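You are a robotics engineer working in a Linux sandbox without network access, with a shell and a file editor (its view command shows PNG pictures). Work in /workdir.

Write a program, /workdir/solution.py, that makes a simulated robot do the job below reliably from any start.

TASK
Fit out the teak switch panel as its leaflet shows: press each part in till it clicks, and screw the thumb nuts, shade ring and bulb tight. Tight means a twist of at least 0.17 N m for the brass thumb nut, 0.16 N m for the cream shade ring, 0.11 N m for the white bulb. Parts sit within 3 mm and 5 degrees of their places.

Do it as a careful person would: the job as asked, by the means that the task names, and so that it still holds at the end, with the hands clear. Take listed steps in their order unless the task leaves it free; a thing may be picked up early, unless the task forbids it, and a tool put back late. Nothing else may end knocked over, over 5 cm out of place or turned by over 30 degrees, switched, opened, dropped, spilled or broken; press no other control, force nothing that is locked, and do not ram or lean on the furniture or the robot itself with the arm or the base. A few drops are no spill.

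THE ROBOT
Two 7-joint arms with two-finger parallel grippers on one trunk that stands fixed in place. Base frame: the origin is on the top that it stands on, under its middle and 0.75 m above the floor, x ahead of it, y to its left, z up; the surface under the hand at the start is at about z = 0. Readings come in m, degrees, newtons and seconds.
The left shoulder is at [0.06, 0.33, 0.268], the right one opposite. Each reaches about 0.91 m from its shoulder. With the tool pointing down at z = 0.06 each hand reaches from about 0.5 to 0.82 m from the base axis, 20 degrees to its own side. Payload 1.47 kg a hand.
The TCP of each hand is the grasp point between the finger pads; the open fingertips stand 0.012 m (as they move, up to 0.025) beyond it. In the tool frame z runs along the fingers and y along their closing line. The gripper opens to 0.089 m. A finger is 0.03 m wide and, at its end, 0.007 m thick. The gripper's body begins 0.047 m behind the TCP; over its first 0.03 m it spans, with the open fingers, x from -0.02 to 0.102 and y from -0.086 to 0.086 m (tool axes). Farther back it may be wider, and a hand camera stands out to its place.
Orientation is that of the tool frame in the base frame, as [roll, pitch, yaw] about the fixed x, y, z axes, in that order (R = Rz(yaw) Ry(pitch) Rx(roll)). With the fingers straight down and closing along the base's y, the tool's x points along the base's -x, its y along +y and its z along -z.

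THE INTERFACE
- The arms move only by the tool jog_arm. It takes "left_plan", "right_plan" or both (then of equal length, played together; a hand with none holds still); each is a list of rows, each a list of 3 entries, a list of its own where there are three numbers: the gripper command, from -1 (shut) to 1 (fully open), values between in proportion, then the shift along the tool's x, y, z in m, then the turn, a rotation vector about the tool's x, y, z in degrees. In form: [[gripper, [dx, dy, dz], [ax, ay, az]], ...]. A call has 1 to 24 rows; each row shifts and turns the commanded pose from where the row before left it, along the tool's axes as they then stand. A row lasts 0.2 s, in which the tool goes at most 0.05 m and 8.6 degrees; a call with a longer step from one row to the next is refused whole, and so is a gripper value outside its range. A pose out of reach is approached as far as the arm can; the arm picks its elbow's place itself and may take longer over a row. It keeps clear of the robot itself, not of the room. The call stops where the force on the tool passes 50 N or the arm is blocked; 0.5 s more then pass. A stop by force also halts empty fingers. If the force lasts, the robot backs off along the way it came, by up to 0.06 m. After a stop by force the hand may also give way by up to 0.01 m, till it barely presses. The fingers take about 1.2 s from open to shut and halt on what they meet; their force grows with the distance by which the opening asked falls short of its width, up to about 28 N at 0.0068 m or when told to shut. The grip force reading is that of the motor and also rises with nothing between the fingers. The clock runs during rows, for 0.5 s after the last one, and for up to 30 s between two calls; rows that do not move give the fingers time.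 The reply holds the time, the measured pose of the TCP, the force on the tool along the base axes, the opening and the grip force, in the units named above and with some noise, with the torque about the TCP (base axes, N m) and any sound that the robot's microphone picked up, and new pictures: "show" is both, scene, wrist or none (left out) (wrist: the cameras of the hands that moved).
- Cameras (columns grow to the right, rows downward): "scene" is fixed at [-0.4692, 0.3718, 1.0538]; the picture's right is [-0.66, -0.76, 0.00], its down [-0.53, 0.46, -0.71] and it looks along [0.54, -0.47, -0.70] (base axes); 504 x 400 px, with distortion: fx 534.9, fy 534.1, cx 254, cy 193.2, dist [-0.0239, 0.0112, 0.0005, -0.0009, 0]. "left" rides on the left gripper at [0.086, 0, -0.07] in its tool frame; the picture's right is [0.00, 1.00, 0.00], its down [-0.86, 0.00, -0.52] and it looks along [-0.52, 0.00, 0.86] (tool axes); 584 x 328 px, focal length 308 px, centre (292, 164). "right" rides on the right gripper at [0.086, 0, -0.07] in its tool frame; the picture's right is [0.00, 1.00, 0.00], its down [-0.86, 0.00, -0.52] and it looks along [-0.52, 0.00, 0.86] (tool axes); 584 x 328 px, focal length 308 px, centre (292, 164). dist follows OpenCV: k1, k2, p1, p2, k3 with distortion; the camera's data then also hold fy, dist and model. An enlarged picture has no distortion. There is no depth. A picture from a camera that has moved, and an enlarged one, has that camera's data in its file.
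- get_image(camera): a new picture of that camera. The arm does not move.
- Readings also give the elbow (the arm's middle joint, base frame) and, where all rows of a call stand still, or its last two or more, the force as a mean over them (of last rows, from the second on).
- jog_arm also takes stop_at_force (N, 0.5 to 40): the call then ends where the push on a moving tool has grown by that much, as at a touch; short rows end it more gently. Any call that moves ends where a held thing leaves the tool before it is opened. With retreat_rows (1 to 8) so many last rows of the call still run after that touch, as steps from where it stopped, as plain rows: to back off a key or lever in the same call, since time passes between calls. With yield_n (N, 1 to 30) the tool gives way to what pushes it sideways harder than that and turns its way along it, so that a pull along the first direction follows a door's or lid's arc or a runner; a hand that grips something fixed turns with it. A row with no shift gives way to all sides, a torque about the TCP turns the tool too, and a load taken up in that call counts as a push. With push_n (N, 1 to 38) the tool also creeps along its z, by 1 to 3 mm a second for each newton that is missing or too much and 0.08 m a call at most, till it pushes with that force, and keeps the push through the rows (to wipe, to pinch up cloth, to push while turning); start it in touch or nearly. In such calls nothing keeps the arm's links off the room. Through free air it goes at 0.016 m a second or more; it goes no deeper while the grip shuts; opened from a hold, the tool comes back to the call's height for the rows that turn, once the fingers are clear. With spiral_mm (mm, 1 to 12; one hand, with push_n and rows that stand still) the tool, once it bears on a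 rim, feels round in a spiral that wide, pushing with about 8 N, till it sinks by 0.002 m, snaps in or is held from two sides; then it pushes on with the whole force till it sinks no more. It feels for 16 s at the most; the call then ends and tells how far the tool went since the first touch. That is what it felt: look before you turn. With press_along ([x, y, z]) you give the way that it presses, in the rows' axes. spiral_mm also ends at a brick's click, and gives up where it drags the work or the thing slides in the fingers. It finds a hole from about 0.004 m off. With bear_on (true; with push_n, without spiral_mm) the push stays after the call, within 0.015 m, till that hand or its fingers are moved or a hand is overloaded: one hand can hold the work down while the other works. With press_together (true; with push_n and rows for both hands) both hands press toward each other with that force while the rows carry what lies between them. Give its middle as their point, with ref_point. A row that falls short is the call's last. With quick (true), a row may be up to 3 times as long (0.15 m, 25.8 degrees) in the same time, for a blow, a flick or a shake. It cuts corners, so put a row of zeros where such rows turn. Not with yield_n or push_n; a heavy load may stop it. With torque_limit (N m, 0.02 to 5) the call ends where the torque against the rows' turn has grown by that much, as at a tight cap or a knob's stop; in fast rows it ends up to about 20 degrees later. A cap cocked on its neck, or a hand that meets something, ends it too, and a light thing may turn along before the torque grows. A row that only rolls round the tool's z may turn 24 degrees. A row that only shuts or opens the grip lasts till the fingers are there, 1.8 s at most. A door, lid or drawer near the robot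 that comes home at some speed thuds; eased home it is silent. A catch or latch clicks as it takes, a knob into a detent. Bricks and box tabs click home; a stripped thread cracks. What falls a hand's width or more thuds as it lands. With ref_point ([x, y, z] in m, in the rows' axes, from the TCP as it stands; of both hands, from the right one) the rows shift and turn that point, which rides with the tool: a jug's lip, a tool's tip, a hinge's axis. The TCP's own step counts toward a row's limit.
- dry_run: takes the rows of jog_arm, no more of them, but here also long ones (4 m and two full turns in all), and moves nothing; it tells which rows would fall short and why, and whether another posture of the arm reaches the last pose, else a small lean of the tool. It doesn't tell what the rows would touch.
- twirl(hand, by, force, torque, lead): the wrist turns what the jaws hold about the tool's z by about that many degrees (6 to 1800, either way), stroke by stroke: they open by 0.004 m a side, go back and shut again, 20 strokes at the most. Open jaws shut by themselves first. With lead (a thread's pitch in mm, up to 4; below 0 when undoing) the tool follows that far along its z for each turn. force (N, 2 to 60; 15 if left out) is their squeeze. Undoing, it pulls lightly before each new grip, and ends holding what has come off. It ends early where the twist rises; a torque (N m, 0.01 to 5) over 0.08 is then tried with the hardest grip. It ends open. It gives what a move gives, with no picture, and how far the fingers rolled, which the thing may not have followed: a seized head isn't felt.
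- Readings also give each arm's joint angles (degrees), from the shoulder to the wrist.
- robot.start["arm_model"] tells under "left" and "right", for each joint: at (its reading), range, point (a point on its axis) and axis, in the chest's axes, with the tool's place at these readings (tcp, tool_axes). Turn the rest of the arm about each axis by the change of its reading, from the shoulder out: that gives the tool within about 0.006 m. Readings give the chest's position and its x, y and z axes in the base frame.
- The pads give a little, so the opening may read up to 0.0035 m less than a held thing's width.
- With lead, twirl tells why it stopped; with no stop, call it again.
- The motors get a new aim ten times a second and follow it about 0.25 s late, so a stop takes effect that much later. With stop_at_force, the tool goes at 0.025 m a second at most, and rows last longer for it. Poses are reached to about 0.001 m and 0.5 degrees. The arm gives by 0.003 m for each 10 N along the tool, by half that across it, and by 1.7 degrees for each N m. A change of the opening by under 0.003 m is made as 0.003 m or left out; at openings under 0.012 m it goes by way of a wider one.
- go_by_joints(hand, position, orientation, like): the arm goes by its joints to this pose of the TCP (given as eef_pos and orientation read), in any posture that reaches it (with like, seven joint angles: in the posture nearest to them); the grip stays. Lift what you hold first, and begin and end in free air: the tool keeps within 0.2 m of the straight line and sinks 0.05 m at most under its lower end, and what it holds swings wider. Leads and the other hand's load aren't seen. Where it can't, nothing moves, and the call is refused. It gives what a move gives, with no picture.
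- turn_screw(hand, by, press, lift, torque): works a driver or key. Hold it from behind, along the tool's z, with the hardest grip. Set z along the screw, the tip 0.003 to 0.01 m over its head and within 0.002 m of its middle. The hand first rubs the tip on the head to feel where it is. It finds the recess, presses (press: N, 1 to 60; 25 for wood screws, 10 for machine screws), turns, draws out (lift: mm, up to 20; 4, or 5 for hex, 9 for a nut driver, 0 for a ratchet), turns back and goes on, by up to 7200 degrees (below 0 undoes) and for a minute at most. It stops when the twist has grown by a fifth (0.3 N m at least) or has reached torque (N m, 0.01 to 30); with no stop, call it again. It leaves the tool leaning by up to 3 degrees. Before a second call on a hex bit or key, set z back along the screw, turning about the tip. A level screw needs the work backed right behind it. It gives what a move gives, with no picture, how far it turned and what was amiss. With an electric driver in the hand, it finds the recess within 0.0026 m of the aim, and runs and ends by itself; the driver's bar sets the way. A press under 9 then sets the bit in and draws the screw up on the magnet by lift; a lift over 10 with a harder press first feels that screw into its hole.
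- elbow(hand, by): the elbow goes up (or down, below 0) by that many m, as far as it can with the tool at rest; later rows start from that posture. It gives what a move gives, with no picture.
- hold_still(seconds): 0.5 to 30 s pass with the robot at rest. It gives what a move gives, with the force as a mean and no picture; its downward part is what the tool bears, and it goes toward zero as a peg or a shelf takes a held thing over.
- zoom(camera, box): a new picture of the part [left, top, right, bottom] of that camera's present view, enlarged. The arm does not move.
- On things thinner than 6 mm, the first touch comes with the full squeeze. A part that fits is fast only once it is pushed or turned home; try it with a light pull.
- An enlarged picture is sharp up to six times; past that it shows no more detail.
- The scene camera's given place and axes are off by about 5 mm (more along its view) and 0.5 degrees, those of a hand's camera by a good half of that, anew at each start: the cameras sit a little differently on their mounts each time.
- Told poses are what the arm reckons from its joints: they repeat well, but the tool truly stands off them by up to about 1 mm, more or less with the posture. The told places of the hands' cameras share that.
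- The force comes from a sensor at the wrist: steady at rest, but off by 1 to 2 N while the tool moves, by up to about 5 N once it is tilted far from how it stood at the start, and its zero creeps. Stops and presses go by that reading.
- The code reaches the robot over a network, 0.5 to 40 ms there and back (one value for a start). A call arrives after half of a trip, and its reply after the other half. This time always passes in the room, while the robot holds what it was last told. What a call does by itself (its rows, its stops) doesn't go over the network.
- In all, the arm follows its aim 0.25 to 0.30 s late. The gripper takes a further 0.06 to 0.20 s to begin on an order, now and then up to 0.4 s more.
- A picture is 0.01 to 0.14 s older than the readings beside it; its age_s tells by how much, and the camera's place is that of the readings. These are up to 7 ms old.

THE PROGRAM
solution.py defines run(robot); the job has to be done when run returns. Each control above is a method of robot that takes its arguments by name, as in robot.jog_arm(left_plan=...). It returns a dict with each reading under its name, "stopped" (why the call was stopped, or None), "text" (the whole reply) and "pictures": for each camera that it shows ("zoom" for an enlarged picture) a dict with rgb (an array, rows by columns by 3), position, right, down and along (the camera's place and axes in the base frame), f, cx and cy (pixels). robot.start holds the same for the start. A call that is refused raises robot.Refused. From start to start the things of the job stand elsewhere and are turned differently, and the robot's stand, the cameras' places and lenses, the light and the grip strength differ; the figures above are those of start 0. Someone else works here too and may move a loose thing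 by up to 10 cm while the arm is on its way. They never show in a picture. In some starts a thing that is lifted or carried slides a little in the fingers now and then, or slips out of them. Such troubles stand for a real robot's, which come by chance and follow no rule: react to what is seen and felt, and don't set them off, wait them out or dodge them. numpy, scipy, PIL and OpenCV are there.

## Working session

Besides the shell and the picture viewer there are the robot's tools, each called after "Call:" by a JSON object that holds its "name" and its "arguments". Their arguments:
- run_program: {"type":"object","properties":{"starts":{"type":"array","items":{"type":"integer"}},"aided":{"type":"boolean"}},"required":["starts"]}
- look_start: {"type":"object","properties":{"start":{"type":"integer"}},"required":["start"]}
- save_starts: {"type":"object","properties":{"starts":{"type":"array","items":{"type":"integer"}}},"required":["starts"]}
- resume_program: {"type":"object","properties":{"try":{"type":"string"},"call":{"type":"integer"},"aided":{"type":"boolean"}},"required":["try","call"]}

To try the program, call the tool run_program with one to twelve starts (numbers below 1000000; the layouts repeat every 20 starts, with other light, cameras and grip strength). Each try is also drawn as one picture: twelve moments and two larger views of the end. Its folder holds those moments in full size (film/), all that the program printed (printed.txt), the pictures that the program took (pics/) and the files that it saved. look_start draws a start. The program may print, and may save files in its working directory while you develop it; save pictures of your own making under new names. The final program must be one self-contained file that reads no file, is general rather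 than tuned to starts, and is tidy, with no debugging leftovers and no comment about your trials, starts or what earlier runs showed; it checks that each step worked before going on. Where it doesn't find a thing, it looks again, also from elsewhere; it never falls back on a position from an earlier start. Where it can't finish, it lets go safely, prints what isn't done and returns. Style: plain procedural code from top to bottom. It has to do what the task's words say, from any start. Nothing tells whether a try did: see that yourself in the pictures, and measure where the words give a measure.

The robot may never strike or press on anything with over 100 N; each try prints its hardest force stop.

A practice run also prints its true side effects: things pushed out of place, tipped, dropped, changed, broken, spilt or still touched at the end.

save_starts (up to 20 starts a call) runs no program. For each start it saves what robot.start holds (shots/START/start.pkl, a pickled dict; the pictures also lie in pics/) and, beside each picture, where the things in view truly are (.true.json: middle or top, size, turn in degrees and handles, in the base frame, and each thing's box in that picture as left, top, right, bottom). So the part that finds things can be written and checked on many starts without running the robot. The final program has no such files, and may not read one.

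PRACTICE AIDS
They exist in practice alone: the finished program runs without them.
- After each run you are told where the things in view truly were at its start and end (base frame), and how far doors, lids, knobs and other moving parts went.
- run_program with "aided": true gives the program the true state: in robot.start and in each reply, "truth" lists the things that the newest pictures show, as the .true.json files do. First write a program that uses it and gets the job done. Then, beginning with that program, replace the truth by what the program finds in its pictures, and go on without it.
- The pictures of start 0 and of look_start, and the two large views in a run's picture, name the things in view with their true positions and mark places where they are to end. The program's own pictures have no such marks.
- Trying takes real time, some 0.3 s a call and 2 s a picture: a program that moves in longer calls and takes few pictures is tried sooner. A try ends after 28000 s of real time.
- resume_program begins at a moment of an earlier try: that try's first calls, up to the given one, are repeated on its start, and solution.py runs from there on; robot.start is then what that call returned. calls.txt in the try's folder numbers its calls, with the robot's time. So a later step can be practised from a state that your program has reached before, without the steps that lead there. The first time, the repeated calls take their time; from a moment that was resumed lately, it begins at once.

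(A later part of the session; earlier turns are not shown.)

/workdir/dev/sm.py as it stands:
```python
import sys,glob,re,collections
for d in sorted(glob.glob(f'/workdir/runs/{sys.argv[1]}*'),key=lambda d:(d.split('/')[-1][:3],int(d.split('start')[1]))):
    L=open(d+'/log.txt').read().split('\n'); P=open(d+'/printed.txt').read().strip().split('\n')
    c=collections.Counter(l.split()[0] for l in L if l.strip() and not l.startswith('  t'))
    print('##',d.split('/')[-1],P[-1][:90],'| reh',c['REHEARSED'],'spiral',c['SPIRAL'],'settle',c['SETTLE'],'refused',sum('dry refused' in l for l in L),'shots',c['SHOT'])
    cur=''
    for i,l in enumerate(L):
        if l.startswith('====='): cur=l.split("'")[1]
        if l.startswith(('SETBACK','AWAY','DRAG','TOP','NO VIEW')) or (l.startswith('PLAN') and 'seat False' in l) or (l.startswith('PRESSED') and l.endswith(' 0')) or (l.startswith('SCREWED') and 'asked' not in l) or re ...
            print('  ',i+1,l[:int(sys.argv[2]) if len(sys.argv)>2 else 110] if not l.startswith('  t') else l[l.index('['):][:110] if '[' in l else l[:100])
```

Call:
{"name": "run_program", "arguments": {"starts": [6,2,3,4,7,8,9,10], "aided": true}}

```text
start 6: the program ran to its end; ended at 1831 s after 1358 calls; force stops 0; side effects: none; picture: runs/026_start6/film.png
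truly, at the start (base frame, m): teak board middle [0.257, -0.239, 0.034], turned -87.0 degrees; cream cover strip middle [0.397, -0.239, 0.005], turned -94.0 degrees; red indicator module middle [0.256, 0.079, 0.022], turned 20.0 degrees; white switch module middle [0.314, 0.053, 0.022], turned 16.0 degrees; white switch module middle [0.417, 0.11, 0.022], turned -164.0 degrees; brown switch module middle [0.073, -0.111, 0.022], turned -17.0 degrees; white switch module middle [0.342, 0.128, 0.022], turned 101.0 degrees; brown switch module middle [0.102, 0.207, 0.022], turned 37.0 degrees; brass thumb nut middle [0.406, 0.047, 0.009], turned 21.0 degrees; brass thumb nut middle [0.307, -0.033, 0.009], turned -107.0 degrees; porcelain fuse carrier middle [0.042, 0.097, 0.022], turned -99.0 degrees; porcelain fuse carrier middle [0.18, 0.012, 0.022], turned -114.0 degrees; white socket module middle [0.502, -0.631, 0.015], turned -157.0 degrees; brown socket module middle [0.082, -0.231, 0.015], turned -123.0 degrees; black charger middle [0.312, -0.53, 0.011], turned 157.0 degrees; green night light middle [0.395, -0.411, 0.031], turned 158.0 degrees
truly, at the end (base frame, m): teak board middle [0.257, -0.238, 0.034], turned -88.0 degrees; cream cover strip middle [0.21, -0.21, 0.051], turned -88.0 degrees; red indicator module middle [0.208, -0.123, 0.037], turned -88.0 degrees; white switch module middle [0.209, -0.152, 0.037], turned 92.0 degrees; white switch module middle [0.21, -0.181, 0.037], turned 92.0 degrees; brown switch module middle [0.213, -0.268, 0.037], turned 92.0 degrees; white switch module middle [0.212, -0.239, 0.037], turned 92.0 degrees; brown switch module middle [0.211, -0.21, 0.037], turned 92.0 degrees; black bell push module middle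 [0.214, -0.297, 0.038], turned -88.0 degrees; brass thumb nut middle [0.215, -0.323, 0.065], turned 89.0 degrees; brass thumb nut middle [0.206, -0.097, 0.065], turned -73.0 degrees; porcelain fuse carrier middle [0.291, -0.142, 0.038], turned -88.0 degrees; porcelain fuse carrier middle [0.29, -0.102, 0.038], turned -88.0 degrees; white socket module middle [0.293, -0.199, 0.031], turned -88.0 degrees; brown socket module middle [0.296, -0.263, 0.031], turned -88.0 degrees; black charger middle [0.293, -0.199, 0.06], turned -88.0 degrees
red module: the fingers didn't get the red module
brown socket: the fingers met something at the brown socket
All parts are fitted.

start 2: the program ran to its end; ended at 1776 s after 1078 calls; force stops 2, the hardest at 59 N; side effects: none; picture: runs/026_start2/film.png
truly, at the start (base frame, m): teak board middle [0.275, -0.25, 0.034], turned -90.0 degrees; cream cover strip middle [0.415, -0.13, 0.005], turned -83.0 degrees; red indicator module middle [0.33, 0.23, 0.022], turned -88.0 degrees; white switch module middle [0.289, 0.018, 0.022], turned -6.0 degrees; white switch module middle [0.326, 0.145, 0.022], turned -46.0 degrees; brown switch module middle [0.142, 0.119, 0.022], turned 45.0 degrees; white switch module middle [0.176, 0.052, 0.022], turned 175.0 degrees; brown switch module middle [0.13, -0.202, 0.022], turned -91.0 degrees; black bell push module middle [0.031, 0.149, 0.022], turned 29.0 degrees; brass thumb nut middle [0.237, 0.056, 0.009], turned 38.0 degrees; brass thumb nut middle [0.41, 0.045, 0.009], turned 171.0 degrees; porcelain fuse carrier middle [0.5, 0.107, 0.022], turned 90.0 degrees; porcelain fuse carrier middle [0.148, -0.058, 0.022], turned -5.0 degrees; white socket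 module middle [0.283, -0.568, 0.015], turned -38.0 degrees; brown socket module middle [0.32, -0.657, 0.015], turned 118.0 degrees; green night light middle [0.416, -0.336, 0.031], turned 65.0 degrees
truly, at the end (base frame, m): teak board middle [0.273, -0.25, 0.034], turned -91.0 degrees; cream cover strip middle [0.229, -0.219, 0.051], turned -91.0 degrees; red indicator module middle [0.231, -0.132, 0.037], turned -91.0 degrees; white switch module middle [0.23, -0.161, 0.038], turned -91.0 degrees; white switch module middle [0.228, -0.248, 0.037], turned -91.0 degrees; brown switch module middle [0.229, -0.219, 0.037], turned -91.0 degrees; white switch module middle [0.229, -0.19, 0.038], turned 88.0 degrees; brown switch module middle [0.227, -0.277, 0.037], turned -91.0 degrees; black bell push module middle [0.227, -0.306, 0.037], turned -91.0 degrees; brass thumb nut middle [0.226, -0.332, 0.065], turned 47.0 degrees; brass thumb nut middle [0.231, -0.106, 0.065], turned 179.0 degrees; porcelain fuse carrier middle [0.313, -0.156, 0.038], turned 89.0 degrees; porcelain fuse carrier middle [0.314, -0.116, 0.038], turned 89.0 degrees; white socket module middle [0.312, -0.213, 0.031], turned 89.0 degrees; brown socket module middle [0.31, -0.277, 0.031], turned -91.0 degrees; black charger middle [0.191, -0.584, 0.011], turned 87.0 degrees
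brown module: the arm was stopped on its way
fuse carrier: the arm was stopped on its way
regulator: the arm was stopped on its way
Not done: regulator, bulb, knob, charger, night light

start 3: the program ran to its end; ended at 1738 s after 1103 calls; force stops 0; side effects: none; picture: runs/026_start3/film.png
truly, at the start (base frame, m): teak board middle [0.277, -0.449, 0.034], turned -92.0 degrees; cream cover strip middle [0.42, -0.401, 0.005], turned -92.0 degrees; red indicator module middle [0.167, -0.163, 0.022], turned 153.0 degrees; white switch module middle [0.439, -0.057, 0.022], turned 154.0 degrees; brown switch module middle [0.201, -0.01, 0.022], turned 88.0 degrees; brown switch module middle [0.543, -0.199, 0.022], turned -14.0 degrees; black bell push module middle [0.176, -0.088, 0.022], turned -54.0 degrees; brass thumb nut middle [0.112, -0.476, 0.009], turned 154.0 degrees; porcelain fuse carrier middle [0.363, -0.226, 0.022], turned -39.0 degrees; white socket module middle [0.27, -0.698, 0.015], turned 80.0 degrees; brown socket module middle [0.351, -0.767, 0.015], turned -173.0 degrees; black charger middle [0.412, -0.566, 0.011], turned 79.0 degrees; green night light middle [0.146, -0.562, 0.031], turned 23.0 degrees; grey regulator module middle [0.112, -0.817, 0.021], turned -124.0 degrees; black regulator knob middle [0.101, -0.634, 0.01], turned 111.0 degrees; cream shade ring middle [0.264, -0.84, 0.008], turned -3.0 degrees
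truly, at the end (base frame, m): teak board middle [0.277, -0.448, 0.034], turned -92.0 degrees; cream cover strip middle [0.233, -0.417, 0.051], turned -92.0 degrees; red indicator module middle [0.235, -0.33, 0.037], turned 89.0 degrees; white switch module middle [0.234, -0.388, 0.038], turned 89.0 degrees; white switch module middle [0.234, -0.359, 0.037], turned -92.0 degrees; brown switch module middle [0.233, -0.417, 0.038], turned -92.0 degrees; white switch module middle [0.232, -0.446, 0.037], turned 88.0 degrees; brown switch module middle [0.231, -0.475, 0.038], turned 88.0 degrees; black bell push module middle [0.231, -0.504, 0.038], turned 88.0 degrees; brass thumb nut middle [0.229, -0.53, 0.065], turned -81.0 degrees; brass thumb nut middle [0.236, -0.304, 0.065], turned 30.0 degrees; porcelain fuse carrier middle [0.318, -0.354, 0.038], turned -92.0 degrees; porcelain fuse carrier middle [0.319, -0.314, 0.038], turned -92.0 degrees; white socket module middle [0.316, -0.411, 0.031], turned 88.0 degrees; brown socket module middle [0.314, -0.475, 0.031], turned 88.0 degrees; black charger middle [0.316, -0.412, 0.06], turned -92.0 degrees
white module: the fingers didn't get the white module
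regulator: the regulator didn't come up
All parts are fitted.

start 4: the program ran to its end; ended at 1948 s after 957 calls; force stops 0; side effects: none; picture: runs/026_start4/film.png
truly, at the start (base frame, m): teak board middle [0.269, -0.022, 0.034], turned -92.0 degrees; cream cover strip middle [0.44, -0.02, 0.005], turned -92.0 degrees; white switch module middle [0.534, 0.204, 0.022], turned 76.0 degrees; brown switch module middle [0.262, 0.212, 0.022], turned 105.0 degrees; white switch module middle [0.188, 0.185, 0.022], turned -67.0 degrees; brown switch module middle [0.176, 0.33, 0.022], turned 171.0 degrees; black bell push module middle [0.338, 0.303, 0.022], turned -75.0 degrees; brass thumb nut middle [0.395, 0.16, 0.009], turned -43.0 degrees; brass thumb nut middle [0.418, 0.235, 0.009], turned -38.0 degrees; porcelain fuse carrier middle [0.167, 0.413, 0.022], turned -121.0 degrees; porcelain fuse carrier middle [0.244, 0.281, 0.022], turned 30.0 degrees; white socket module middle [0.29, -0.451, 0.015], turned -140.0 degrees; brown socket module middle [0.23, -0.307, 0.015], turned -38.0 degrees; black charger middle [0.071, -0.223, 0.011], turned -156.0 degrees; green night light middle [0.46, -0.214, 0.013], turned -28.0 degrees; grey regulator module middle [0.338, -0.261, 0.021], turned 138.0 degrees
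truly, at the end (base frame, m): teak board middle [0.269, -0.022, 0.034], turned -92.0 degrees; cream cover strip middle [0.44, -0.02, 0.005], turned -92.0 degrees; white switch module middle [0.09, 0.051, 0.022], turned 47.0 degrees; white switch module middle [0.53, 0.202, 0.022], turned 74.0 degrees; brown switch module middle [0.225, 0.009, 0.037], turned 88.0 degrees; white switch module middle [0.224, -0.02, 0.038], turned -92.0 degrees; brown switch module middle [0.223, -0.049, 0.037], turned 88.0 degrees; black bell push module middle [0.222, -0.078, 0.037], turned -93.0 degrees; brass thumb nut middle [0.395, 0.16, 0.009], turned -43.0 degrees; brass thumb nut middle [0.418, 0.235, 0.009], turned -38.0 degrees; porcelain fuse carrier middle [0.167, 0.413, 0.022], turned -121.0 degrees; porcelain fuse carrier middle [0.244, 0.281, 0.022], turned 30.0 degrees; green night light middle [0.46, -0.214, 0.013], turned -28.0 degrees; black regulator knob middle [0.074, -0.066, 0.01], turned -9.0 degrees; white bulb middle [0.514, -0.32, 0.039], turned -135.0 degrees
red module: the fingers met something at the red module
red module: the fingers met something at the red module
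red module: no fingertip gets there
red module: no fingertip gets there
red module: no fingertip gets there
red module: no fingertip gets there
red module: no fingertip gets there
red module: no fingertip gets there
red module: no fingertip gets there
red module: no fingertip gets there
white module: the fingers didn't get the white module
white module: the fingers didn't get the white module
white module: the white module isn't as it was
white module: the fingers didn't get the white module
white module: the fingers didn't get the white module
white module: no fingertip gets there
white module: no fingertip gets there
white module: no fingertip gets there
white module: no fingertip gets there
white module: no fingertip gets there
white module: the white module isn't as it was
white module: the fingers didn't get the white module
white module: the white module isn't as it was
white module: the fingers didn't get the white module
white module: the fingers didn't get the white module
white module: no fingertip gets there
white module: no fingertip gets there
white module: no fingertip gets there
white module: no fingertip gets there
white module: no fingertip gets there
white module: the white module isn't as it was
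white module: the fingers didn't get the white module
white module: the white module isn't as it was
white module: the white module isn't as it was
white module: the fingers didn't get the white module
white module: the fingers didn't get the white module
white module: the fingers didn't get the white module
white module: no fingertip gets there
Not done: red module, white module, white module, cover strip, thumb nut, thumb nut, fuse carrier, fuse carrier, white socket, brown socket, shade ring, regulator, bulb, knob, charger, night light

start 7: the program ran to its end; ended at 1850 s after 1119 calls; force stops 0; side effects: none; picture: runs/026_start7/film.png
truly, at the start (base frame, m): teak board middle [0.281, -0.246, 0.034], turned -91.0 degrees; cream cover strip middle [0.439, -0.241, 0.005], turned -88.0 degrees; red indicator module middle [0.248, 0.205, 0.022], turned 151.0 degrees; white switch module middle [0.341, 0.167, 0.022], turned 38.0 degrees; white switch module middle [0.291, 0.021, 0.022], turned -4.0 degrees; brown switch module middle [0.126, 0.143, 0.022], turned 99.0 degrees; white switch module middle [0.074, -0.062, 0.022], turned 116.0 degrees; brown switch module middle [0.101, 0.037, 0.022], turned -87.0 degrees; black bell push module middle [0.289, 0.098, 0.022], turned 162.0 degrees; brass thumb nut middle [0.19, 0.004, 0.009], turned -45.0 degrees; brass thumb nut middle [0.371, 0.017, 0.009], turned 66.0 degrees; porcelain fuse carrier middle [0.522, 0.056, 0.022], turned -21.0 degrees; porcelain fuse carrier middle [0.547, 0.14, 0.022], turned 137.0 degrees; white socket module middle [0.345, -0.526, 0.015], turned 63.0 degrees; brown socket module middle [0.359, -0.667, 0.015], turned 119.0 degrees; black charger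 middle [0.423, -0.415, 0.011], turned 119.0 degrees
truly, at the end (base frame, m): teak board middle [0.281, -0.246, 0.034], turned -91.0 degrees; cream cover strip middle [0.236, -0.215, 0.051], turned -91.0 degrees; red indicator module middle [0.238, -0.128, 0.038], turned 89.0 degrees; white switch module middle [0.237, -0.186, 0.037], turned -91.0 degrees; white switch module middle [0.237, -0.157, 0.037], turned -91.0 degrees; brown switch module middle [0.235, -0.273, 0.038], turned 89.0 degrees; white switch module middle [0.236, -0.244, 0.037], turned 89.0 degrees; brown switch module middle [0.237, -0.215, 0.037], turned -91.0 degrees; black bell push module middle [0.235, -0.302, 0.037], turned 89.0 degrees; brass thumb nut middle [0.238, -0.102, 0.065], turned -13.0 degrees; brass thumb nut middle [0.234, -0.328, 0.065], turned 138.0 degrees; porcelain fuse carrier middle [0.321, -0.112, 0.038], turned 89.0 degrees; porcelain fuse carrier middle [0.321, -0.152, 0.038], turned -91.0 degrees; white socket module middle [0.319, -0.208, 0.031], turned 89.0 degrees; brown socket module middle [0.318, -0.272, 0.031], turned 89.0 degrees; black charger middle [0.319, -0.208, 0.06], turned -91.0 degrees
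red module: the fingers didn't get the red module
thumb nut: the part has slid too far for its seat
brown socket: the brown socket didn't come up
All parts are fitted.

start 8: the program ran to its end; ended at 2065 s after 1386 calls; force stops 0; side effects: none; picture: runs/026_start8/film.png
truly, at the start (base frame, m): teak board middle [0.285, -0.097, 0.034], turned -91.0 degrees; cream cover strip middle [0.425, -0.07, 0.005], turned -90.0 degrees; red indicator module middle [0.414, 0.21, 0.022], turned -128.0 degrees; white switch module middle [0.237, 0.265, 0.022], turned 158.0 degrees; white switch module middle [0.246, 0.421, 0.022], turned -2.0 degrees; brown switch module middle [0.004, 0.089, 0.022], turned 1.0 degrees; white switch module middle [0.409, 0.315, 0.022], turned -177.0 degrees; brown switch module middle [0.345, 0.354, 0.022], turned 159.0 degrees; brass thumb nut middle [0.511, 0.182, 0.009], turned -16.0 degrees; brass thumb nut middle [0.301, 0.206, 0.009], turned -15.0 degrees; porcelain fuse carrier middle [0.362, 0.116, 0.022], turned -117.0 degrees; porcelain fuse carrier middle [0.207, 0.118, 0.022], turned -151.0 degrees; white socket module middle [0.299, -0.474, 0.015], turned 137.0 degrees; black charger middle [0.192, -0.445, 0.011], turned -60.0 degrees; green night light middle [0.413, -0.161, 0.041], turned 122.0 degrees; grey regulator module middle [0.138, -0.162, 0.021], turned 121.0 degrees
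truly, at the end (base frame, m): teak board middle [0.283, -0.094, 0.034], turned -91.0 degrees; cream cover strip middle [0.239, -0.064, 0.051], turned -91.0 degrees; red indicator module middle [0.241, 0.024, 0.037], turned 89.0 degrees; white switch module middle [0.24, -0.005, 0.037], turned 89.0 degrees; white switch module middle [0.238, -0.092, 0.037], turned -92.0 degrees; brown switch module middle [0.239, -0.063, 0.037], turned -92.0 degrees; white switch module middle [0.24, -0.034, 0.038], turned 89.0 degrees; brown switch module middle [0.238, -0.121, 0.038], turned 89.0 degrees; black bell push module middle [0.237, -0.15, 0.038], turned -91.0 degrees; brass thumb nut middle [0.241, 0.05, 0.065], turned -139.0 degrees; brass thumb nut middle [0.236, -0.176, 0.065], turned -31.0 degrees; porcelain fuse carrier middle [0.324, 0.04, 0.038], turned -91.0 degrees; porcelain fuse carrier middle [0.323, 0.0, 0.038], turned -91.0 degrees; white socket module middle [0.346, 0.159, 0.015], turned 120.0 degrees; brown socket module middle [0.298, -0.495, 0.015], turned -30.0 degrees; black charger middle [0.192, -0.445, 0.011], turned -60.0 degrees
cover strip: the arm was stopped on its way
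white socket: the arm was stopped on its way
white socket: the arm was stopped on its way
brown socket: there is no way for the arm
brown socket: there is no way for the arm
brown socket: there is no way for the arm
brown socket: there is no way for the arm
brown socket: there is no way for the arm
brown socket: there is no way for the arm
brown socket: there is no way for the arm
brown socket: there is no way for the arm
brown socket: there is no way for the arm
brown socket: there is no way for the arm
Not done: white socket, brown socket, shade ring, regulator, bulb, knob, charger, night light

start 9: the program ran to its end; ended at 644 s after 457 calls; force stops 0; side effects: none; picture: runs/026_start9/film.png
truly, at the start (base frame, m): teak board middle [0.291, -0.545, 0.034], turned -87.0 degrees; cream cover strip middle [0.432, -0.483, 0.005], turned -89.0 degrees; red indicator module middle [0.012, -0.249, 0.022], turned 170.0 degrees; white switch module middle [0.089, -0.107, 0.022], turned 17.0 degrees; white switch module middle [0.515, -0.242, 0.022], turned -3.0 degrees; brown switch module middle [0.17, -0.366, 0.022], turned -180.0 degrees; white switch module middle [0.451, -0.18, 0.022], turned 158.0 degrees; brown switch module middle [0.249, -0.3, 0.022], turned 18.0 degrees; black bell push module middle [0.362, -0.154, 0.022], turned 10.0 degrees; brass thumb nut middle [0.343, -0.24, 0.009], turned 8.0 degrees; brass thumb nut middle [0.227, -0.21, 0.009], turned -179.0 degrees; porcelain fuse carrier middle [0.025, -0.143, 0.022], turned -88.0 degrees; porcelain fuse carrier middle [0.317, -0.31, 0.022], turned -139.0 degrees; white socket module middle [0.115, -0.566, 0.015], turned 99.0 degrees; brown socket module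 middle [0.101, -0.807, 0.015], turned -89.0 degrees; black charger middle [0.323, -0.788, 0.011], turned -13.0 degrees
truly, at the end (base frame, m): teak board middle [0.29, -0.545, 0.034], turned -87.0 degrees; cream cover strip middle [0.432, -0.483, 0.005], turned -89.0 degrees; red indicator module middle [0.012, -0.249, 0.022], turned 170.0 degrees; white switch module middle [0.246, -0.547, 0.037], turned -86.0 degrees; white switch module middle [0.242, -0.489, 0.038], turned 94.0 degrees; brown switch module middle [0.247, -0.576, 0.038], turned 93.0 degrees; white switch module middle [0.241, -0.46, 0.037], turned 94.0 degrees; brown switch module middle [0.244, -0.518, 0.038], turned 93.0 degrees; black bell push module middle [0.249, -0.604, 0.037], turned -87.0 degrees; brass thumb nut middle [0.343, -0.24, 0.009], turned 8.0 degrees; brass thumb nut middle [0.227, -0.21, 0.009], turned -179.0 degrees; porcelain fuse carrier middle [0.025, -0.143, 0.022], turned -88.0 degrees; porcelain fuse carrier middle [0.317, -0.31, 0.022], turned -139.0 degrees; white socket module middle [0.115, -0.566, 0.015], turned 99.0 degrees; brown socket module middle [0.101, -0.807, 0.015], turned -89.0 degrees; black charger middle [0.323, -0.788, 0.011], turned -13.0 degrees
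red module: no hand can look there
red module: no hand can look there
red module: no hand can look there
red module: no hand can look there
red module: no hand can look there
red module: no hand can look there
red module: no hand can look there
red module: no hand can look there
red module: no hand can look there
Not done: red module, cover strip, thumb nut, thumb nut, fuse carrier, fuse carrier, white socket, brown socket, shade ring, regulator, bulb, knob, charger, night light

start 10: the program ran to its end; ended at 2014 s after 1313 calls; force stops 0; side effects: none; picture: runs/026_start10/film.png
truly, at the start (base frame, m): teak board middle [0.292, -0.258, 0.034], turned -88.0 degrees; cream cover strip middle [0.425, -0.22, 0.005], turned -90.0 degrees; red indicator module middle [0.363, -0.032, 0.022], turned 115.0 degrees; white switch module middle [0.057, -0.201, 0.022], turned -26.0 degrees; white switch module middle [0.115, -0.011, 0.022], turned -34.0 degrees; brown switch module middle [0.239, 0.117, 0.022], turned -51.0 degrees; white switch module middle [0.192, 0.189, 0.022], turned -50.0 degrees; brown switch module middle [0.111, -0.11, 0.022], turned -36.0 degrees; black bell push module middle [0.381, 0.025, 0.022], turned 63.0 degrees; brass thumb nut middle [0.33, 0.087, 0.009], turned 126.0 degrees; brass thumb nut middle [0.463, 0.2, 0.009], turned -151.0 degrees; porcelain fuse carrier middle [0.066, 0.162, 0.022], turned 102.0 degrees; porcelain fuse carrier middle [0.293, -0.036, 0.022], turned -75.0 degrees; white socket module middle [0.152, -0.426, 0.015], turned -95.0 degrees; black charger middle [0.433, -0.349, 0.02], turned -32.0 degrees; green night light middle [0.308, -0.473, 0.031], turned -175.0 degrees
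truly, at the end (base frame, m): teak board middle [0.291, -0.258, 0.034], turned -89.0 degrees; cream cover strip middle [0.246, -0.229, 0.051], turned -88.0 degrees; red indicator module middle [0.243, -0.142, 0.037], turned 91.0 degrees; white switch module middle [0.244, -0.171, 0.037], turned -88.0 degrees; white switch module middle [0.245, -0.2, 0.038], turned -88.0 degrees; brown switch module middle [0.246, -0.229, 0.038], turned -89.0 degrees; white switch module middle [0.246, -0.258, 0.037], turned 91.0 degrees; brown switch module middle [0.247, -0.287, 0.037], turned 92.0 degrees; black bell push module middle [0.248, -0.316, 0.037], turned -88.0 degrees; brass thumb nut middle [0.248, -0.342, 0.065], turned 18.0 degrees; brass thumb nut middle [0.242, -0.116, 0.065], turned -142.0 degrees; porcelain fuse carrier middle [0.327, -0.161, 0.038], turned -88.0 degrees; porcelain fuse carrier middle [0.326, -0.122, 0.038], turned -88.0 degrees; white socket module middle [0.328, -0.219, 0.031], turned 91.0 degrees; brown socket module middle [0.33, -0.283, 0.031], turned 92.0 degrees; black charger middle [0.308, -0.643, 0.011], turned -94.0 degrees
white module: the fingers didn't get the white module
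knob: there is no way for the arm
knob: there is no way for the arm
knob: there is no way for the arm
knob: there is no way for the arm
knob: there is no way for the arm
knob: there is no way for the arm
knob: there is no way for the arm
knob: there is no way for the arm
knob: there is no way for the arm
Not done: knob, charger, night light
```

```bash
cd /workdir/dev; python3 sm.py 026 100 | grep -v 'no fingertip\|no hand can\|is no way' | awk '/start4/{s=1} /start6/{s=0} {if(!s||/##/)print}'; f=../runs/026_start2/log.txt; for n in $(grep -n 'SETBACK' $f | cut -d: -f1); do sed -n "$((n-5)),$((n))p" $f | cut -c1-330; echo; done
```

```text
## 026_start2 Not done: regulator, bulb, knob, charger, night light | reh 30 spiral 0 settle 34 refused 0 shots 112
   512 SETBACK brown module the arm was stopped on its way
   925 SETBACK fuse carrier the arm was stopped on its way
   1172 PLAN regulator right seat False c6.1 w46 o72 s32/32 a-15 [ 0.047 -0.432  0.021] [0.282 0.052 0.   ]
   1182 SETBACK regulator the arm was stopped on its way
   1238 PRESSED [ 0.641 -9.727  4.962] 0
   1254 TOP 1.485610261569445 0
   1270 TOP 1.2856102615694391 0
   1286 TOP 1.485610261569445 0
   1302 TOP 1.2856102615694391 0
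   1318 TOP 1.1856102615694502 0
   1334 TOP 1.485610261569445 0
   1350 TOP 1.0856102615694474 0
   1366 TOP 18.285610261569442 0
## 026_start3 All parts are fitted. | reh 24 spiral 0 settle 23 refused 0 shots 122
   92 NO VIEW the arm was stopped on its way
   280 SETBACK white module the fingers didn't get the white module
   721 PLAN thumb nut right seat False c0.5 w24 o40 s22/22 a0 [ 0.111 -0.476  0.009] [ 0.456 -0.182  0.   ]
   1084 SETBACK regulator the regulator didn't come up
   1232 PLAN charger right seat False c7.4 w36 o52 s12/12 a0 [ 0.413 -0.568  0.011] [ 0.399 -0.206  0.011]
## 026_start4 Not done: red module, white module, white module, cover strip, thumb nut, thumb nut, fuse  | reh 34 spiral 0 settle 15 refused 0 shots 92
## 026_start6 All parts are fitted. | reh 60 spiral 0 settle 23 refused 0 shots 121
   239 SETBACK red module the fingers didn't get the red module
   758 PLAN bell module left seat False c0.7 w46 o62 s0/0 a0 [0.289 0.219 0.022] [0.294 0.091 0.   ]
   1282 SETBACK brown socket the fingers met something at the brown socket
## 026_start7 All parts are fitted. | reh 28 spiral 0 settle 29 refused 0 shots 132
   212 SETBACK red module the fingers didn't get the red module
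   559 DRAG cover strip [-0.014  0.024  0.   ]
   720 SETBACK thumb nut the part has slid too far for its seat
   983 SETBACK brown socket the brown socket didn't come up
   998 PLAN brown socket right seat False c2.3 w52 o68 s53/22 a0 [ 0.337 -0.678  0.022] [0.306 0.064 0.   ]
   1280 PLAN charger right seat False c6.7 w36 o52 s0/0 a0 [ 0.423 -0.415  0.011] [0.277 0.076 0.011]
## 026_start8 Not done: white socket, brown socket, shade ring, regulator, bulb, knob, charger, night li | reh 48 spiral 1 settle 26 refused 0 shots 143
   590 AWAY night light left seat False c-1.3 w36 o52 s12/12 a0 [ 0.414 -0.162  0.041] [0.411 0.247 0.   ]
   600 SETBACK cover strip the arm was stopped on its way
   613 AWAY night light left seat False c2.6 w36 o52 s12/12 a0 [ 0.446 -0.092  0.023] [0.442 0.247 0.013]
   635 DRAG cover strip [-0.01  -0.017  0.   ]
   986 PLAN white socket right seat False c1.0 w52 o68 s0/0 a0 [ 0.298 -0.476  0.015] [0.303 0.202 0.   ]
   995 ['heard: thud', 'stopped in row 15 (right hand): the held thing left the tool; the commanded pose is now the m
   996 SETBACK white socket the arm was stopped on its way
   1024 PLAN white socket right seat False c-1.3 w46 o57 s0/0 a0 [ 0.4   -0.098  0.015] [0.345 0.16  0.   ]
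   1050 PLAN white socket right seat False c-2.1 w52 o68 s0/0 a0 [0.344 0.159 0.015] [0.345 0.16  0.   ]
   1076 PLAN white socket right seat False c-2.1 w52 o68 s0/0 a0 [0.345 0.159 0.015] [0.345 0.16  0.   ]
   1099 PLAN white socket right seat False c-2.0 w46 o62 s0/0 a0 [0.345 0.159 0.015] [0.345 0.16  0.   ]
   1108 ['heard: thud', 'stopped in row 5 (right hand): the held thing left the tool; the commanded pose is now the me
   1109 SETBACK white socket the arm was stopped on its way
   1117 PLAN white socket right seat False c-1.6 w52 o68 s0/0 a0 [0.346 0.162 0.015] [0.345 0.16  0.   ]
   1142 PLAN white socket right seat False c-2.1 w52 o68 s0/0 a0 [0.346 0.16  0.015] [0.345 0.16  0.   ]
   1165 PLAN white socket right seat False c-2.0 w46 o62 s0/0 a0 [0.345 0.16  0.015] [0.345 0.16  0.   ]
   1188 PLAN white socket right seat False c-2.1 w52 o68 s0/0 a0 [0.345 0.16  0.015] [0.345 0.16  0.   ]
   1211 PLAN white socket right seat False c-2.1 w52 o68 s0/0 a0 [0.344 0.16  0.015] [0.345 0.16  0.   ]
## 026_start9 Not done: red module, cover strip, thumb nut, thumb nut, fuse carrier, fuse carrier, white | reh 20 spiral 0 settle 14 refused 0 shots 45
   241 AWAY brown module left seat False c-2.1 w46 o62 s0/0 a0 [ 0.249 -0.297  0.022] [ 0.261 -0.119  0.   
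## 026_start10 Not done: knob, charger, night light | reh 49 spiral 1 settle 27 refused 0 shots 118
   315 SETBACK white module the fingers didn't get the white module
   477 ['stopped in row 1 (left hand): the arm was blocked (hand on the other arm); the commanded pose is now the mea
   478 ['stopped in row 1 (right hand): the arm was blocked (upper arm on the other arm); the commanded pose is now t
   479 ['stopped in row 2 (right hand): the arm was blocked (arm near the other arm); the commanded pose is now the m
   625 AWAY charger right seat False c5.0 w36 o47 s0/0 a0 [ 0.433 -0.35   0.011] [ 0.333 -0.644  0.011]
   1342 DRAG knob [-0.014  0.024  0.   ]
   1362 DRAG knob [-0.01   0.017  0.   ]
   1392 DRAG knob [-0.01   0.017  0.   ]
   1418 DRAG knob [-0.01   0.017  0.   ]
   1441 DRAG knob [-0.01   0.017  0.   ]
   1464 DRAG knob [-0.01   0.017  0.   ]
   1490 DRAG knob [-0.01   0.017  0.   ]
   1516 DRAG knob [-0.01   0.017  0.   ]
   1539 DRAG knob [-0.01   0.017  0.   ]
   1562 DRAG knob [-0.01   0.017  0.   ]
   dry left hand would fall short: row 2, 3, 4, 5 (row 2: the arm would meet the other arm; short by 0.028 m and 49.0 degrees; another posture of the arm reaches the last pose)
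   dry left hand would fall short: row 1, 2, 3, 4, 5 (row 1: the arm would meet the other arm; short by 0.041 m and 0.0 degrees; another posture of the arm reaches the last pose)
REHEARSED left 4.8 False False
  t337 jog l 158.1 -178.4 139.4 | 179.9 -31.2 -139.7 F 0.1 0.4 -0.2 T -0.08 0.04 0.02 g 0.0888 0.0 q 77 11 -8 124 47 44 -104   ['left hand out of reach, approached as far as the arm can: row 1 (row 1: the arm would meet the other arm; short by 0.03 m and 0.0 degrees)']
  t340 jog l 503.6 -177.5 107.1 | 162.8 -19.1 -69.4 F -5.5 2.1 1.7 T -0.02 -0.11 0.19 g 0.0884 0.0 q 58 44 -23 80 48 59 -56  STOP ['stopped in row 11 (left hand): the force on the tool passed its limit at 59 N (the readings are from after the stop); the commanded pose is now the measured one']
SETBACK brown module the arm was stopped on its way

  t1245 jog l 500.1 108.1 88.9 | -179.6 -0.1 0.2 F 0.1 -0.7 -0.3 T 0.13 0.02 0.00 g 0.0315 0.1 q 42 16 -16 122 6 43 23   
  t1247 jog l 500.1 107.9 57.0 | -179.7 -0.1 0.2 F 0.2 -0.5 -0.1 T 0.09 0.03 0.00 g 0.0315 0.0 q 44 20 -17 123 9 38 21 {'stop_at_force': 5}  
  t1248 jog l 500.0 107.9 56.9 | -179.6 -0.1 0.2 F 0.0 -0.1 0.0 T 0.07 0.02 0.01 g 0.0155 27.4 q 44 20 -17 123 9 38 21   
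  t1249 jog l 500.1 107.6 107.3 | -179.6 -0.1 0.2 F 0.3 -0.4 -1.1 T 0.07 0.04 0.00 g 0.0155 27.9 q 44 14 -18 121 6 45 23   
  t1251 jog l 403.6 58.6 140.2 | -179.6 -0.4 0.3 F 0.1 -0.5 -0.2 T 0.10 0.02 0.00 g 0.0 23.2 q 51 1 -13 132 -0 48 39  STOP ['stopped in row 4 (left hand): the held thing left the tool; the commanded pose is now the measured one']
SETBACK fuse carrier the arm was stopped on its way

  t1553 jog r 53.0 -449.8 75.4 | -179.9 32.1 -71.8 F -0.5 -0.2 -1.0 T 0.12 -0.02 -0.05 g 0.0729 0.0 q -77 -27 -6 170 -9 69 -5   
  t1555 jog r 47.5 -433.7 48.5 | 179.9 31.9 -71.7 F -0.2 -0.6 -0.6 T 0.13 0.02 -0.03 g 0.0729 0.0 q -78 -24 -7 174 -11 62 -4 {'stop_at_force': 5}  
  t1557 jog r 47.8 -434.5 49.2 | 179.7 32.0 -71.8 F 0.2 -0.3 3.5 T 0.15 0.10 -0.03 g 0.0491 26.7 q -78 -24 -7 174 -11 62 -4   
  t1558 jog r 47.9 -434.1 98.3 | 179.9 31.9 -71.7 F 0.1 -0.4 -1.3 T 0.10 0.06 -0.01 g 0.0487 25.2 q -79 -37 -5 171 -9 77 -6   
  t1559 jog r 93.2 -495.2 139.6 | 179.8 32.0 -61.2 F -0.2 -0.5 -0.4 T 0.10 0.01 -0.04 g 0.0208 1.2 q -71 -25 -0 156 -6 81 -7  STOP ['stopped in row 4 (right hand): the held thing left the tool; the commanded pose is now the measured one']
SETBACK regulator the arm was stopped on its way
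```

```bash
cd /workdir/dev; f=../runs/026_start2/log.txt; sed -n "490,512p" $f | cut -c1-215; echo; sed -n "1183,1256p" $f | grep -v SHOT | cut -c1-175 | grep -v '^SPOT'
```

```text
   dry left hand would fall short: row 6, 7 (row 6: the arm would meet the other arm; short by 0.064 m and 0.0 degrees; another posture of the arm reaches the last pose)
   dry left hand would fall short: row 6, 7 (row 6: the arm would meet the other arm; short by 0.064 m and 0.0 degrees; another posture of the arm reaches the last pose)
   dry left hand would fall short: row 6, 7, 8 (row 6: the arm would meet the other arm; short by 0.115 m and 0.0 degrees; another posture of the arm reaches the last pose)
REHEARSED left 4.4 True False
   dry left hand would fall short: row 6, 7 (row 6: the arm would meet the other arm; short by 0.026 m and 0.0 degrees; another posture of the arm reaches the last pose)
   dry left hand would fall short: row 6, 7 (row 6: the arm would meet the other arm; short by 0.026 m and 0.0 degrees; another posture of the arm reaches the last pose)
   dry left hand would fall short: row 6, 7 (row 6: the arm would meet the other arm; short by 0.026 m and 0.0 degrees; another posture of the arm reaches the last pose)
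   dry left hand would fall short: row 6, 7 (row 6: the arm would meet the other arm; short by 0.067 m and 0.0 degrees; another posture of the arm reaches the last pose)
   dry left hand would fall short: row 6, 7 (row 6: the arm would meet the other arm; short by 0.067 m and 0.0 degrees; another posture of the arm reaches the last pose)
   dry left hand would fall short: row 6, 7 (row 6: the arm would meet the other arm; short by 0.067 m and 0.0 degrees; another posture of the arm reaches the last pose)
   dry left hand would fall short: row 6, 7, 8 (row 6: the arm would meet the other arm; short by 0.117 m and 0.0 degrees; another posture of the arm reaches the last pose)
REHEARSED left 4.7 True False
   dry left hand would fall short: row 1, 2, 3 (row 1: the arm would meet the other arm; short by 0.035 m and 49.0 degrees; another posture of the arm reaches the last pose)
   dry left hand would fall short: row 1, 2, 3 (row 1: the arm would meet the other arm; short by 0.035 m and 49.0 degrees; another posture of the arm reaches the last pose)
   dry left hand would fall short: row 1, 2, 3 (row 1: the arm would meet the other arm; short by 0.035 m and 49.0 degrees; another posture of the arm reaches the last pose)
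   dry left hand would fall short: row 2, 3, 4, 5 (row 2: the arm would meet the other arm; short by 0.028 m and 49.0 degrees; another posture of the arm reaches the last pose)
   dry left hand would fall short: row 2, 3, 4, 5 (row 2: the arm would meet the other arm; short by 0.028 m and 49.0 degrees; another posture of the arm reaches the last pose)
   dry left hand would fall short: row 2, 3, 4, 5 (row 2: the arm would meet the other arm; short by 0.028 m and 49.0 degrees; another posture of the arm reaches the last pose)
   dry left hand would fall short: row 1, 2, 3, 4, 5 (row 1: the arm would meet the other arm; short by 0.041 m and 0.0 degrees; another posture of the arm reaches the last pose)
REHEARSED left 4.8 False False
  t337 jog l 158.1 -178.4 139.4 | 179.9 -31.2 -139.7 F 0.1 0.4 -0.2 T -0.08 0.04 0.02 g 0.0888 0.0 q 77 11 -8 124 47 44 -104   ['left hand out of reach, approached as far as the arm can: row 1 (row 1: the arm would 
  t340 jog l 503.6 -177.5 107.1 | 162.8 -19.1 -69.4 F -5.5 2.1 1.7 T -0.02 -0.11 0.19 g 0.0884 0.0 q 58 44 -23 80 48 59 -56  STOP ['stopped in row 11 (left hand): the force on the tool passed its limit at 59 N (the 
SETBACK brown module the arm was stopped on its way

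  t1561 jog r 93.3 -495.3 139.6 | 179.8 32.0 -61.2 F -0.3 -0.6 -0.1 T 0.08 -0.01 -0.05 g 0.0 23.0 q -70 -25 -1 156 -6 81 -7   
  t1564 jog r 60.2 -511.9 133.5 | 180.0 -31.1 19.7 F -0.2 -0.4 -0.6 T 0.09 -0.03 0.02 g 0.0884 0.1 q -64 -57 -56 165 -17 73 -109   
  t1565 jog r 60.4 -511.8 133.4 | -179.9 -31.1 19.7 F -0.3 -0.5 -0.7 T 0.10 -0.04 0.03 g 0.0884 0.2 q -64 -57 -56 166 -17 73 -109   
LOOK regulator [ 0.093 -0.495  0.021] []
  t1567 jog r 60.8 -511.2 202.9 | -179.9 -31.0 20.2 F -0.8 -0.7 -0.7 T 0.13 -0.11 0.03 g 0.0884 0.1 q -63 -63 -47 158 -10 85 -104   
  t1568 jog r 61.0 -510.6 273.5 | 180.0 -31.0 20.2 F -0.9 -0.6 -0.9 T 0.12 -0.14 0.01 g 0.0884 0.1 q -60 -63 -40 148 -4 94 -99   
  t1571 go_ r 112.6 -625.3 360.1 | 179.9 0.0 -80.1 F -0.1 -0.1 -0.4 T 0.04 0.00 -0.01 g 0.0884 0.0 q -80 -34 0 126 0 88 0   
  t1575 jog r 60.1 -511.8 272.6 | 179.8 -31.0 20.3 F -0.7 -0.7 -0.4 T 0.12 -0.07 0.03 g 0.0884 0.1 q -58 -65 -41 148 -6 94 -98   
  t1576 jog r 60.0 -511.8 272.6 | 179.8 -31.0 20.2 F -0.7 -0.7 -0.4 T 0.12 -0.08 0.03 g 0.0884 0.0 q -58 -65 -41 148 -6 94 -98   
  t1578 jog r -7.7 -455.7 120.4 | -179.8 -46.1 19.8 F -0.3 -0.7 -0.6 T 0.11 -0.04 0.06 g 0.0884 0.0 q -66 -64 -80 155 -27 91 -118   
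  t1579 jog r -7.4 -455.5 120.2 | -179.7 -46.0 19.8 F -0.7 -0.6 -0.6 T 0.10 -0.08 0.04 g 0.0884 0.0 q -66 -64 -79 156 -27 91 -118   
LOOK regulator [ 0.051 -0.431  0.021] [('regulator', 0.82, 1.0, [-0.0, 1.0, -0.0], [('white socket', 0.54)])]
  t1582 jog r -8.0 -455.8 190.2 | -179.7 -45.9 19.8 F -0.5 -0.5 -1.0 T 0.11 -0.10 0.04 g 0.0884 0.1 q -68 -66 -66 151 -17 100 -115   
  t1583 jog r -7.2 -456.3 260.1 | -179.7 -45.9 19.8 F -0.6 -0.6 -0.8 T 0.11 -0.08 0.04 g 0.0884 0.0 q -67 -67 -57 144 -8 108 -110   
  t1586 go_ r 112.4 -625.9 359.6 | -179.9 0.0 -80.0 F -0.6 -0.9 0.0 T 0.16 -0.08 -0.01 g 0.0884 0.1 q -78 -34 -2 126 -1 88 1   
REHEARSED right 5.7 True True
PLAN regulator right seat True c5.7 w46 o62 s40/40 a0 [ 0.051 -0.43   0.021] [ 0.231 -0.383  0.015]
  t1588 jog r 62.3 -479.8 106.2 | 180.0 39.9 -76.9 F -0.8 -0.1 -0.1 T 0.03 -0.06 -0.07 g 0.0624 0.0 q -78 -15 -6 157 -5 78 -3   
  t1589 jog r 62.3 -479.9 106.4 | 180.0 39.9 -76.9 F -0.8 -0.1 -0.2 T 0.02 -0.07 -0.08 g 0.0624 0.1 q -78 -15 -6 157 -5 78 -3   
HOVER regulator sure 0.33 share 0.71 [-0.099 -0.138  0.   ] 0.1
  t1590 jog r 56.2 -451.9 73.3 | 179.8 40.3 -76.5 F -0.6 0.2 -0.5 T 0.02 -0.04 -0.05 g 0.0624 0.0 q -78 -14 -6 163 -6 71 -2   
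  t1592 jog r 51.2 -432.7 49.0 | 179.7 40.2 -76.5 F -0.3 0.0 -0.6 T 0.06 0.00 -0.03 g 0.0624 0.0 q -78 -13 -7 168 -7 65 -2 {'stop_at_force': 5}  
  t1594 jog r 51.2 -432.6 49.1 | 179.7 40.2 -76.6 F -0.2 0.0 -0.2 T 0.04 0.02 -0.02 g 0.046 27.4 q -78 -13 -7 168 -7 65 -2   
  t1595 jog r 51.6 -432.4 99.1 | 179.7 40.2 -76.6 F -0.7 -0.3 -0.6 T 0.04 -0.04 -0.07 g 0.046 26.9 q -79 -24 -5 166 -6 79 -3   
  t1598 jog r 230.6 -384.8 111.1 | 179.7 40.1 -90.1 F -0.5 -0.2 -1.2 T 0.08 -0.02 -0.05 g 0.046 27.0 q -60 -23 11 163 29 76 23   
  t1599 jog r 230.5 -384.9 111.1 | 179.7 40.1 -90.1 F -0.5 -0.2 -1.2 T 0.09 -0.03 -0.05 g 0.046 26.7 q -60 -23 11 163 29 76 23   
HELD regulator [ 3.28 -0.05  1.12] [-0.  -2.5  0. ] 0.65 31
BOARD [-0.04  0.35 -0.01] 0.77
LINE [  0.788   2.963 -19.889] 2.6
  t1601 jog r 231.3 -381.4 91.3 | -179.6 37.5 -90.2 F -0.6 -0.7 -0.9 T 0.11 -0.02 -0.04 g 0.046 27.4 q -58 -23 12 166 31 70 22   
  t1602 jog r 231.3 -381.5 91.4 | -179.6 37.5 -90.2 F -0.5 -0.7 -1.0 T 0.12 -0.02 -0.04 g 0.046 27.0 q -58 -23 12 166 31 70 22   
HELD regulator [ 0.2   0.07 -0.37] [-0.  -0.1  0. ] 0.66 1
BOARD [ 0.03  0.24 -0.01] 0.71
LINE [ 0.059  0.227 -0.362] 0.41
  t1603 jog r 232.1 -381.2 84.6 | 179.9 37.2 -90.0 F -0.5 -0.2 -0.6 T 0.02 -0.02 -0.04 g 0.046 26.8 q -58 -21 12 166 31 68 22 {'stop_at_force': 7.0} STOP 
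  t1605 jog r 231.8 -383.5 83.5 | 179.9 38.1 -90.3 F -0.8 -2.7 9.7 T 0.19 -0.03 -0.03 g 0.046 27.5 q -58 -20 12 165 31 68 22 {'push_n': 12, 'yield_n': 1}  
  t1607 jog r 232.0 -385.3 82.1 | 179.8 38.1 -90.3 F -0.6 -2.3 9.3 T 0.13 -0.02 -0.04 g 0.046 27.4 q -58 -19 12 165 30 68 21 {'push_n': 12, 'yield_n': 1}  
  t1609 jog r 231.9 -387.1 80.3 | 179.9 38.1 -90.3 F 1.0 -3.0 9.2 T 0.19 -0.01 -0.04 g 0.046 27.0 q -59 -18 12 165 30 67 21 {'push_n': 12, 'yield_n': 1}  
  t1610 jog r 231.9 -388.5 78.4 | 179.8 38.2 -90.3 F -0.4 -2.4 8.8 T 0.22 -0.01 -0.03 g 0.046 27.4 q -59 -18 12 165 30 67 21 {'push_n': 12, 'yield_n': 1}  
LOW [ 0.541 -7.227 11.862]
  t1612 jog r 231.8 -390.4 76.3 | 179.9 38.2 -90.2 F 0.0 0.4 19.3 T 0.15 -0.01 -0.01 g 0.046 27.7 q -59 -17 11 164 30 66 20 {'push_n': 19, 'yield_n': 1}  
  t1614 jog r 231.9 -390.8 75.8 | 179.5 38.9 -90.2 F -0.2 0.5 25.0 T 0.19 0.06 -0.10 g 0.046 27.6 q -59 -16 11 164 30 66 20 {'push_n': 26, 'yield_n': 1}  
  t1616 jog r 232.2 -390.9 75.6 | 179.4 38.9 -90.1 F -0.2 0.1 23.8 T 0.22 -0.06 0.02 g 0.046 27.2 q -59 -15 11 164 30 66 20 {'push_n': 26, 'yield_n': 1}  
  t1618 jog r 232.0 -391.0 71.5 | 179.8 39.4 -89.7 F -2.6 -2.5 27.5 T 0.37 0.07 -0.20 g 0.046 27.8 q -59 -14 11 164 30 66 20 {'push_n': 33, 'yield_n': 1}  
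PRESSED [ 0.641 -9.727  4.962] 0
  t1619 jog r 232.0 -391.0 71.5 | 179.8 39.5 -89.7 F -0.4 -0.1 -0.1 T 0.03 -0.01 -0.03 g 0.054 0.1 q -59 -14 11 164 30 66 19   
  t1620 jog r 229.4 -386.2 122.3 | 179.3 39.1 -89.5 F -0.5 -0.3 -0.5 T 0.09 -0.02 -0.05 g 0.054 0.1 q -58 -26 10 162 27 78 24   
SETTLE 0.0107 0.7
  t1621 jog r 229.5 -386.3 122.3 | 179.3 39.2 -89.5 F -0.5 -0.3 -0.4 T 0.08 -0.03 -0.05 g 0.054 0.1 q -58 -26 10 162 27 78 24   
  t1622 jog r 232.1 -391.3 132.4 | -179.8 39.1 -89.6 F -0.7 -0.4 -0.4 T 0.09 -0.05 -0.08 g 0.054 0.1 q -59 -26 9 161 27 80 24   
  t1623 jog r 232.0 -391.2 132.2 | -179.8 39.1 -89.6 F -0.8 -0.4 -0.4 T 0.08 -0.06 -0.08 g 0.054 0.0 q -59 -26 9 161 27 80 24   
BOARD [-0.01 -0.46 -0.03] 0.7
SEEN regulator [(-0.6, 0.4), (2.6, 0.41), (5.3, 0.46), (9.4, 0.3)]
  t1625 jog r 232.0 -391.2 132.2 | -179.8 39.1 -89.6 F -0.7 -0.4 -0.5 T 0.09 -0.05 -0.07 g 0.0 20.0 q -59 -26 9 161 27 80 24   
  t1627 jog r 235.4 -384.8 115.7 | 179.8 10.0 -30.1 F -0.3 -0.7 -0.7 T 0.13 -0.02 -0.02 g 0.0 20.5 q -38 -47 21 171 18 66 -3   
  t1630 jog r 235.7 -384.8 83.6 | 179.9 10.2 -30.1 F -0.5 -0.4 1.2 T 0.09 0.02 -0.01 g 0.0 21.6 q -37 -41 22 174 19 57 -3 {'stop_at_force': 4} STOP 
  t1632 jog r 236.6 -385.1 82.7 | -179.6 11.9 -29.5 F 0.7 -0.6 18.8 T 0.30 0.09 0.11 g 0.0 21.7 q -38 -38 22 172 18 57 -4 {'push_n': 20, 'yield_n': 1}  
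  t1634 jog r 236.8 -385.2 82.5 | -179.3 12.4 -29.3 F 0.6 -0.3 25.7 T 0.18 -0.03 -0.05 g 0.0 22.2 q -38 -37 22 172 18 57 -4 {'push_n': 28, 'yield_n': 1}  
  t1637 jog r 236.7 -385.3 82.4 | -179.1 12.3 -29.3 F 1.1 -4.0 34.4 T 0.15 0.04 -0.11 g 0.0 22.0 q -38 -38 21 172 18 57 -5 {'push_n': 36, 'yield_n': 1}  
TOP 1.485610261569445 0
  t1638 jog r 228.4 -382.3 127.7 | -178.9 13.7 -29.3 F -0.4 -0.7 0.0 T 0.11 -0.05 -0.03 g 0.0 19.9 q -38 -46 18 168 15 71 -4   
SETTLE 0.0171 1.4
```

```bash
cd /workdir/dev; f=../runs/026_start2/log.txt; sed -n "1205,1262p" $f | grep -n 'SHOT\|HELD\|SEEN'; cat rec.py | head -70
```

```text
6:SHOT 100
14:SHOT 101
15:HELD regulator [ 3.28 -0.05  1.12] [-0.  -2.5  0. ] 0.65 31
20:SHOT 102
21:HELD regulator [ 0.2   0.07 -0.37] [-0.  -0.1  0. ] 0.66 1
41:SHOT 103
43:SEEN regulator [(-0.6, 0.4), (2.6, 0.41), (5.3, 0.46), (9.4, 0.3)]
57:SHOT 104
import pickle,glob,sys,os
import numpy as np
from PIL import Image
np.set_printoptions(precision=3,suppress=True,linewidth=200,legacy='1.25')
import g1
import j0
from j0 import *
def verbose():
    import l0,d0,c0,r0
    for m in (j0,l0,d0,c0,r0): m.log=print
def unbrief(t):
    t=dict(t)
    t['shape']=KINDS[t['kind']]['shape'] if t['kind'] in KINDS else make_shape([t['shape']])
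    t['guesses']=[t]
    return t
_c={}
def shots(run):
    if run not in _c:
        d=glob.glob(f'/workdir/runs/{run}')[0]
        _c[run]=(*pickle.load(open(d+'/shots.pkl','rb')),sorted(glob.glob(d+'/pics/*_zoom.png'),key=lambda p:int(os.path.basename(p).split('_')[0])))
    return _c[run]
def load(run,n):
    S,ex,files=shots(run); sh=S[n]
    state.update({k:v for k,v in ex.items()})
    state['mount']=dict(sh['mount']); state['table tint']=dict(sh['tint']); state['decks']=list(sh['decks'])
    state['things']=[unbrief(t) for t in sh['things']]
    state['held']=sh['held'] and dict(sh['held'],thing=unbrief(sh['held']['thing']))
    state['busy']=sh['hand']
    pic=dict(sh,rgb=np.array(Image.open(files[n]).convert('RGB')))
    return make_view(pic,sh['hand'],sh['tool'],sh['gap'])
def draw(img,view,shape,pose,colour,k,others=()):
    p,d=seen_edges(shape,pose,view,others,spacing=3)
    for u,v in pixels_of(view,carried(pose,p)): cv2.circle(img,(int((u+.5)*k),int((v+.5)*k)),1,colour,-1)
def picture(view,k=2,things=True,held=True,extra=()):
    img=cv2.resize(view['rgb'],None,fx=k,fy=k,interpolation=cv2.INTER_CUBIC)
    hid=list(view['robot'])
    h=state['held']
    if h: hid.append((h['thing']['shape'],view['tool']@inverse(h['hold'])))
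    if things:
        for t in state['things']: draw(img,view,t['shape'],t['pose'],(0,255,255) if 'seat' in t else (255,255,0),k,hid+[(o['shape'],o['pose']) for o in state['things'] if o is not t and o['kind'] in KINDS])
    if h and held: draw(img,view,h['thing']['shape'],view['tool']@inverse(h['hold']),(255,0,255),k,view['robot'])
    for sh,po,c in extra: draw(img,view,sh,po,c,k,view['robot'])
    return img
def save(imgs,cols=2,name='/workdir/tmp/o.png'):
    h=max(i.shape[0] for i in imgs); w=max(i.shape[1] for i in imgs)
    imgs=[np.pad(i,((0,h-i.shape[0]),(0,w-i.shape[1]),(0,0))) for i in imgs]
    while len(imgs)%cols: imgs.append(imgs[0]*0)
    Image.fromarray(np.vstack([np.hstack(imgs[i:i+cols]) for i in range(0,len(imgs),cols)])).save(name)
if __name__=='__main__':
    mode,run=sys.argv[1:3]; verbose(); out=[]
    for n in map(int,sys.argv[3:]):
        v=load(run,n)
        k=v['rgb'].shape[1]/584
        if 'f' in mode:
            if state['held']: fit_held(v)
            fit_board(v,(8,6,5,4,3,2,1.5,1))
        z=2/k if 'c' in mode else 1.1/k
        img=picture(v,z,things='r' not in mode,held='r' not in mode)
        if 'c' in mode: img=img[220:656,334:834]
        out.append(img)
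    save(out,min(len(out),3 if 'c' in mode else 2))
```

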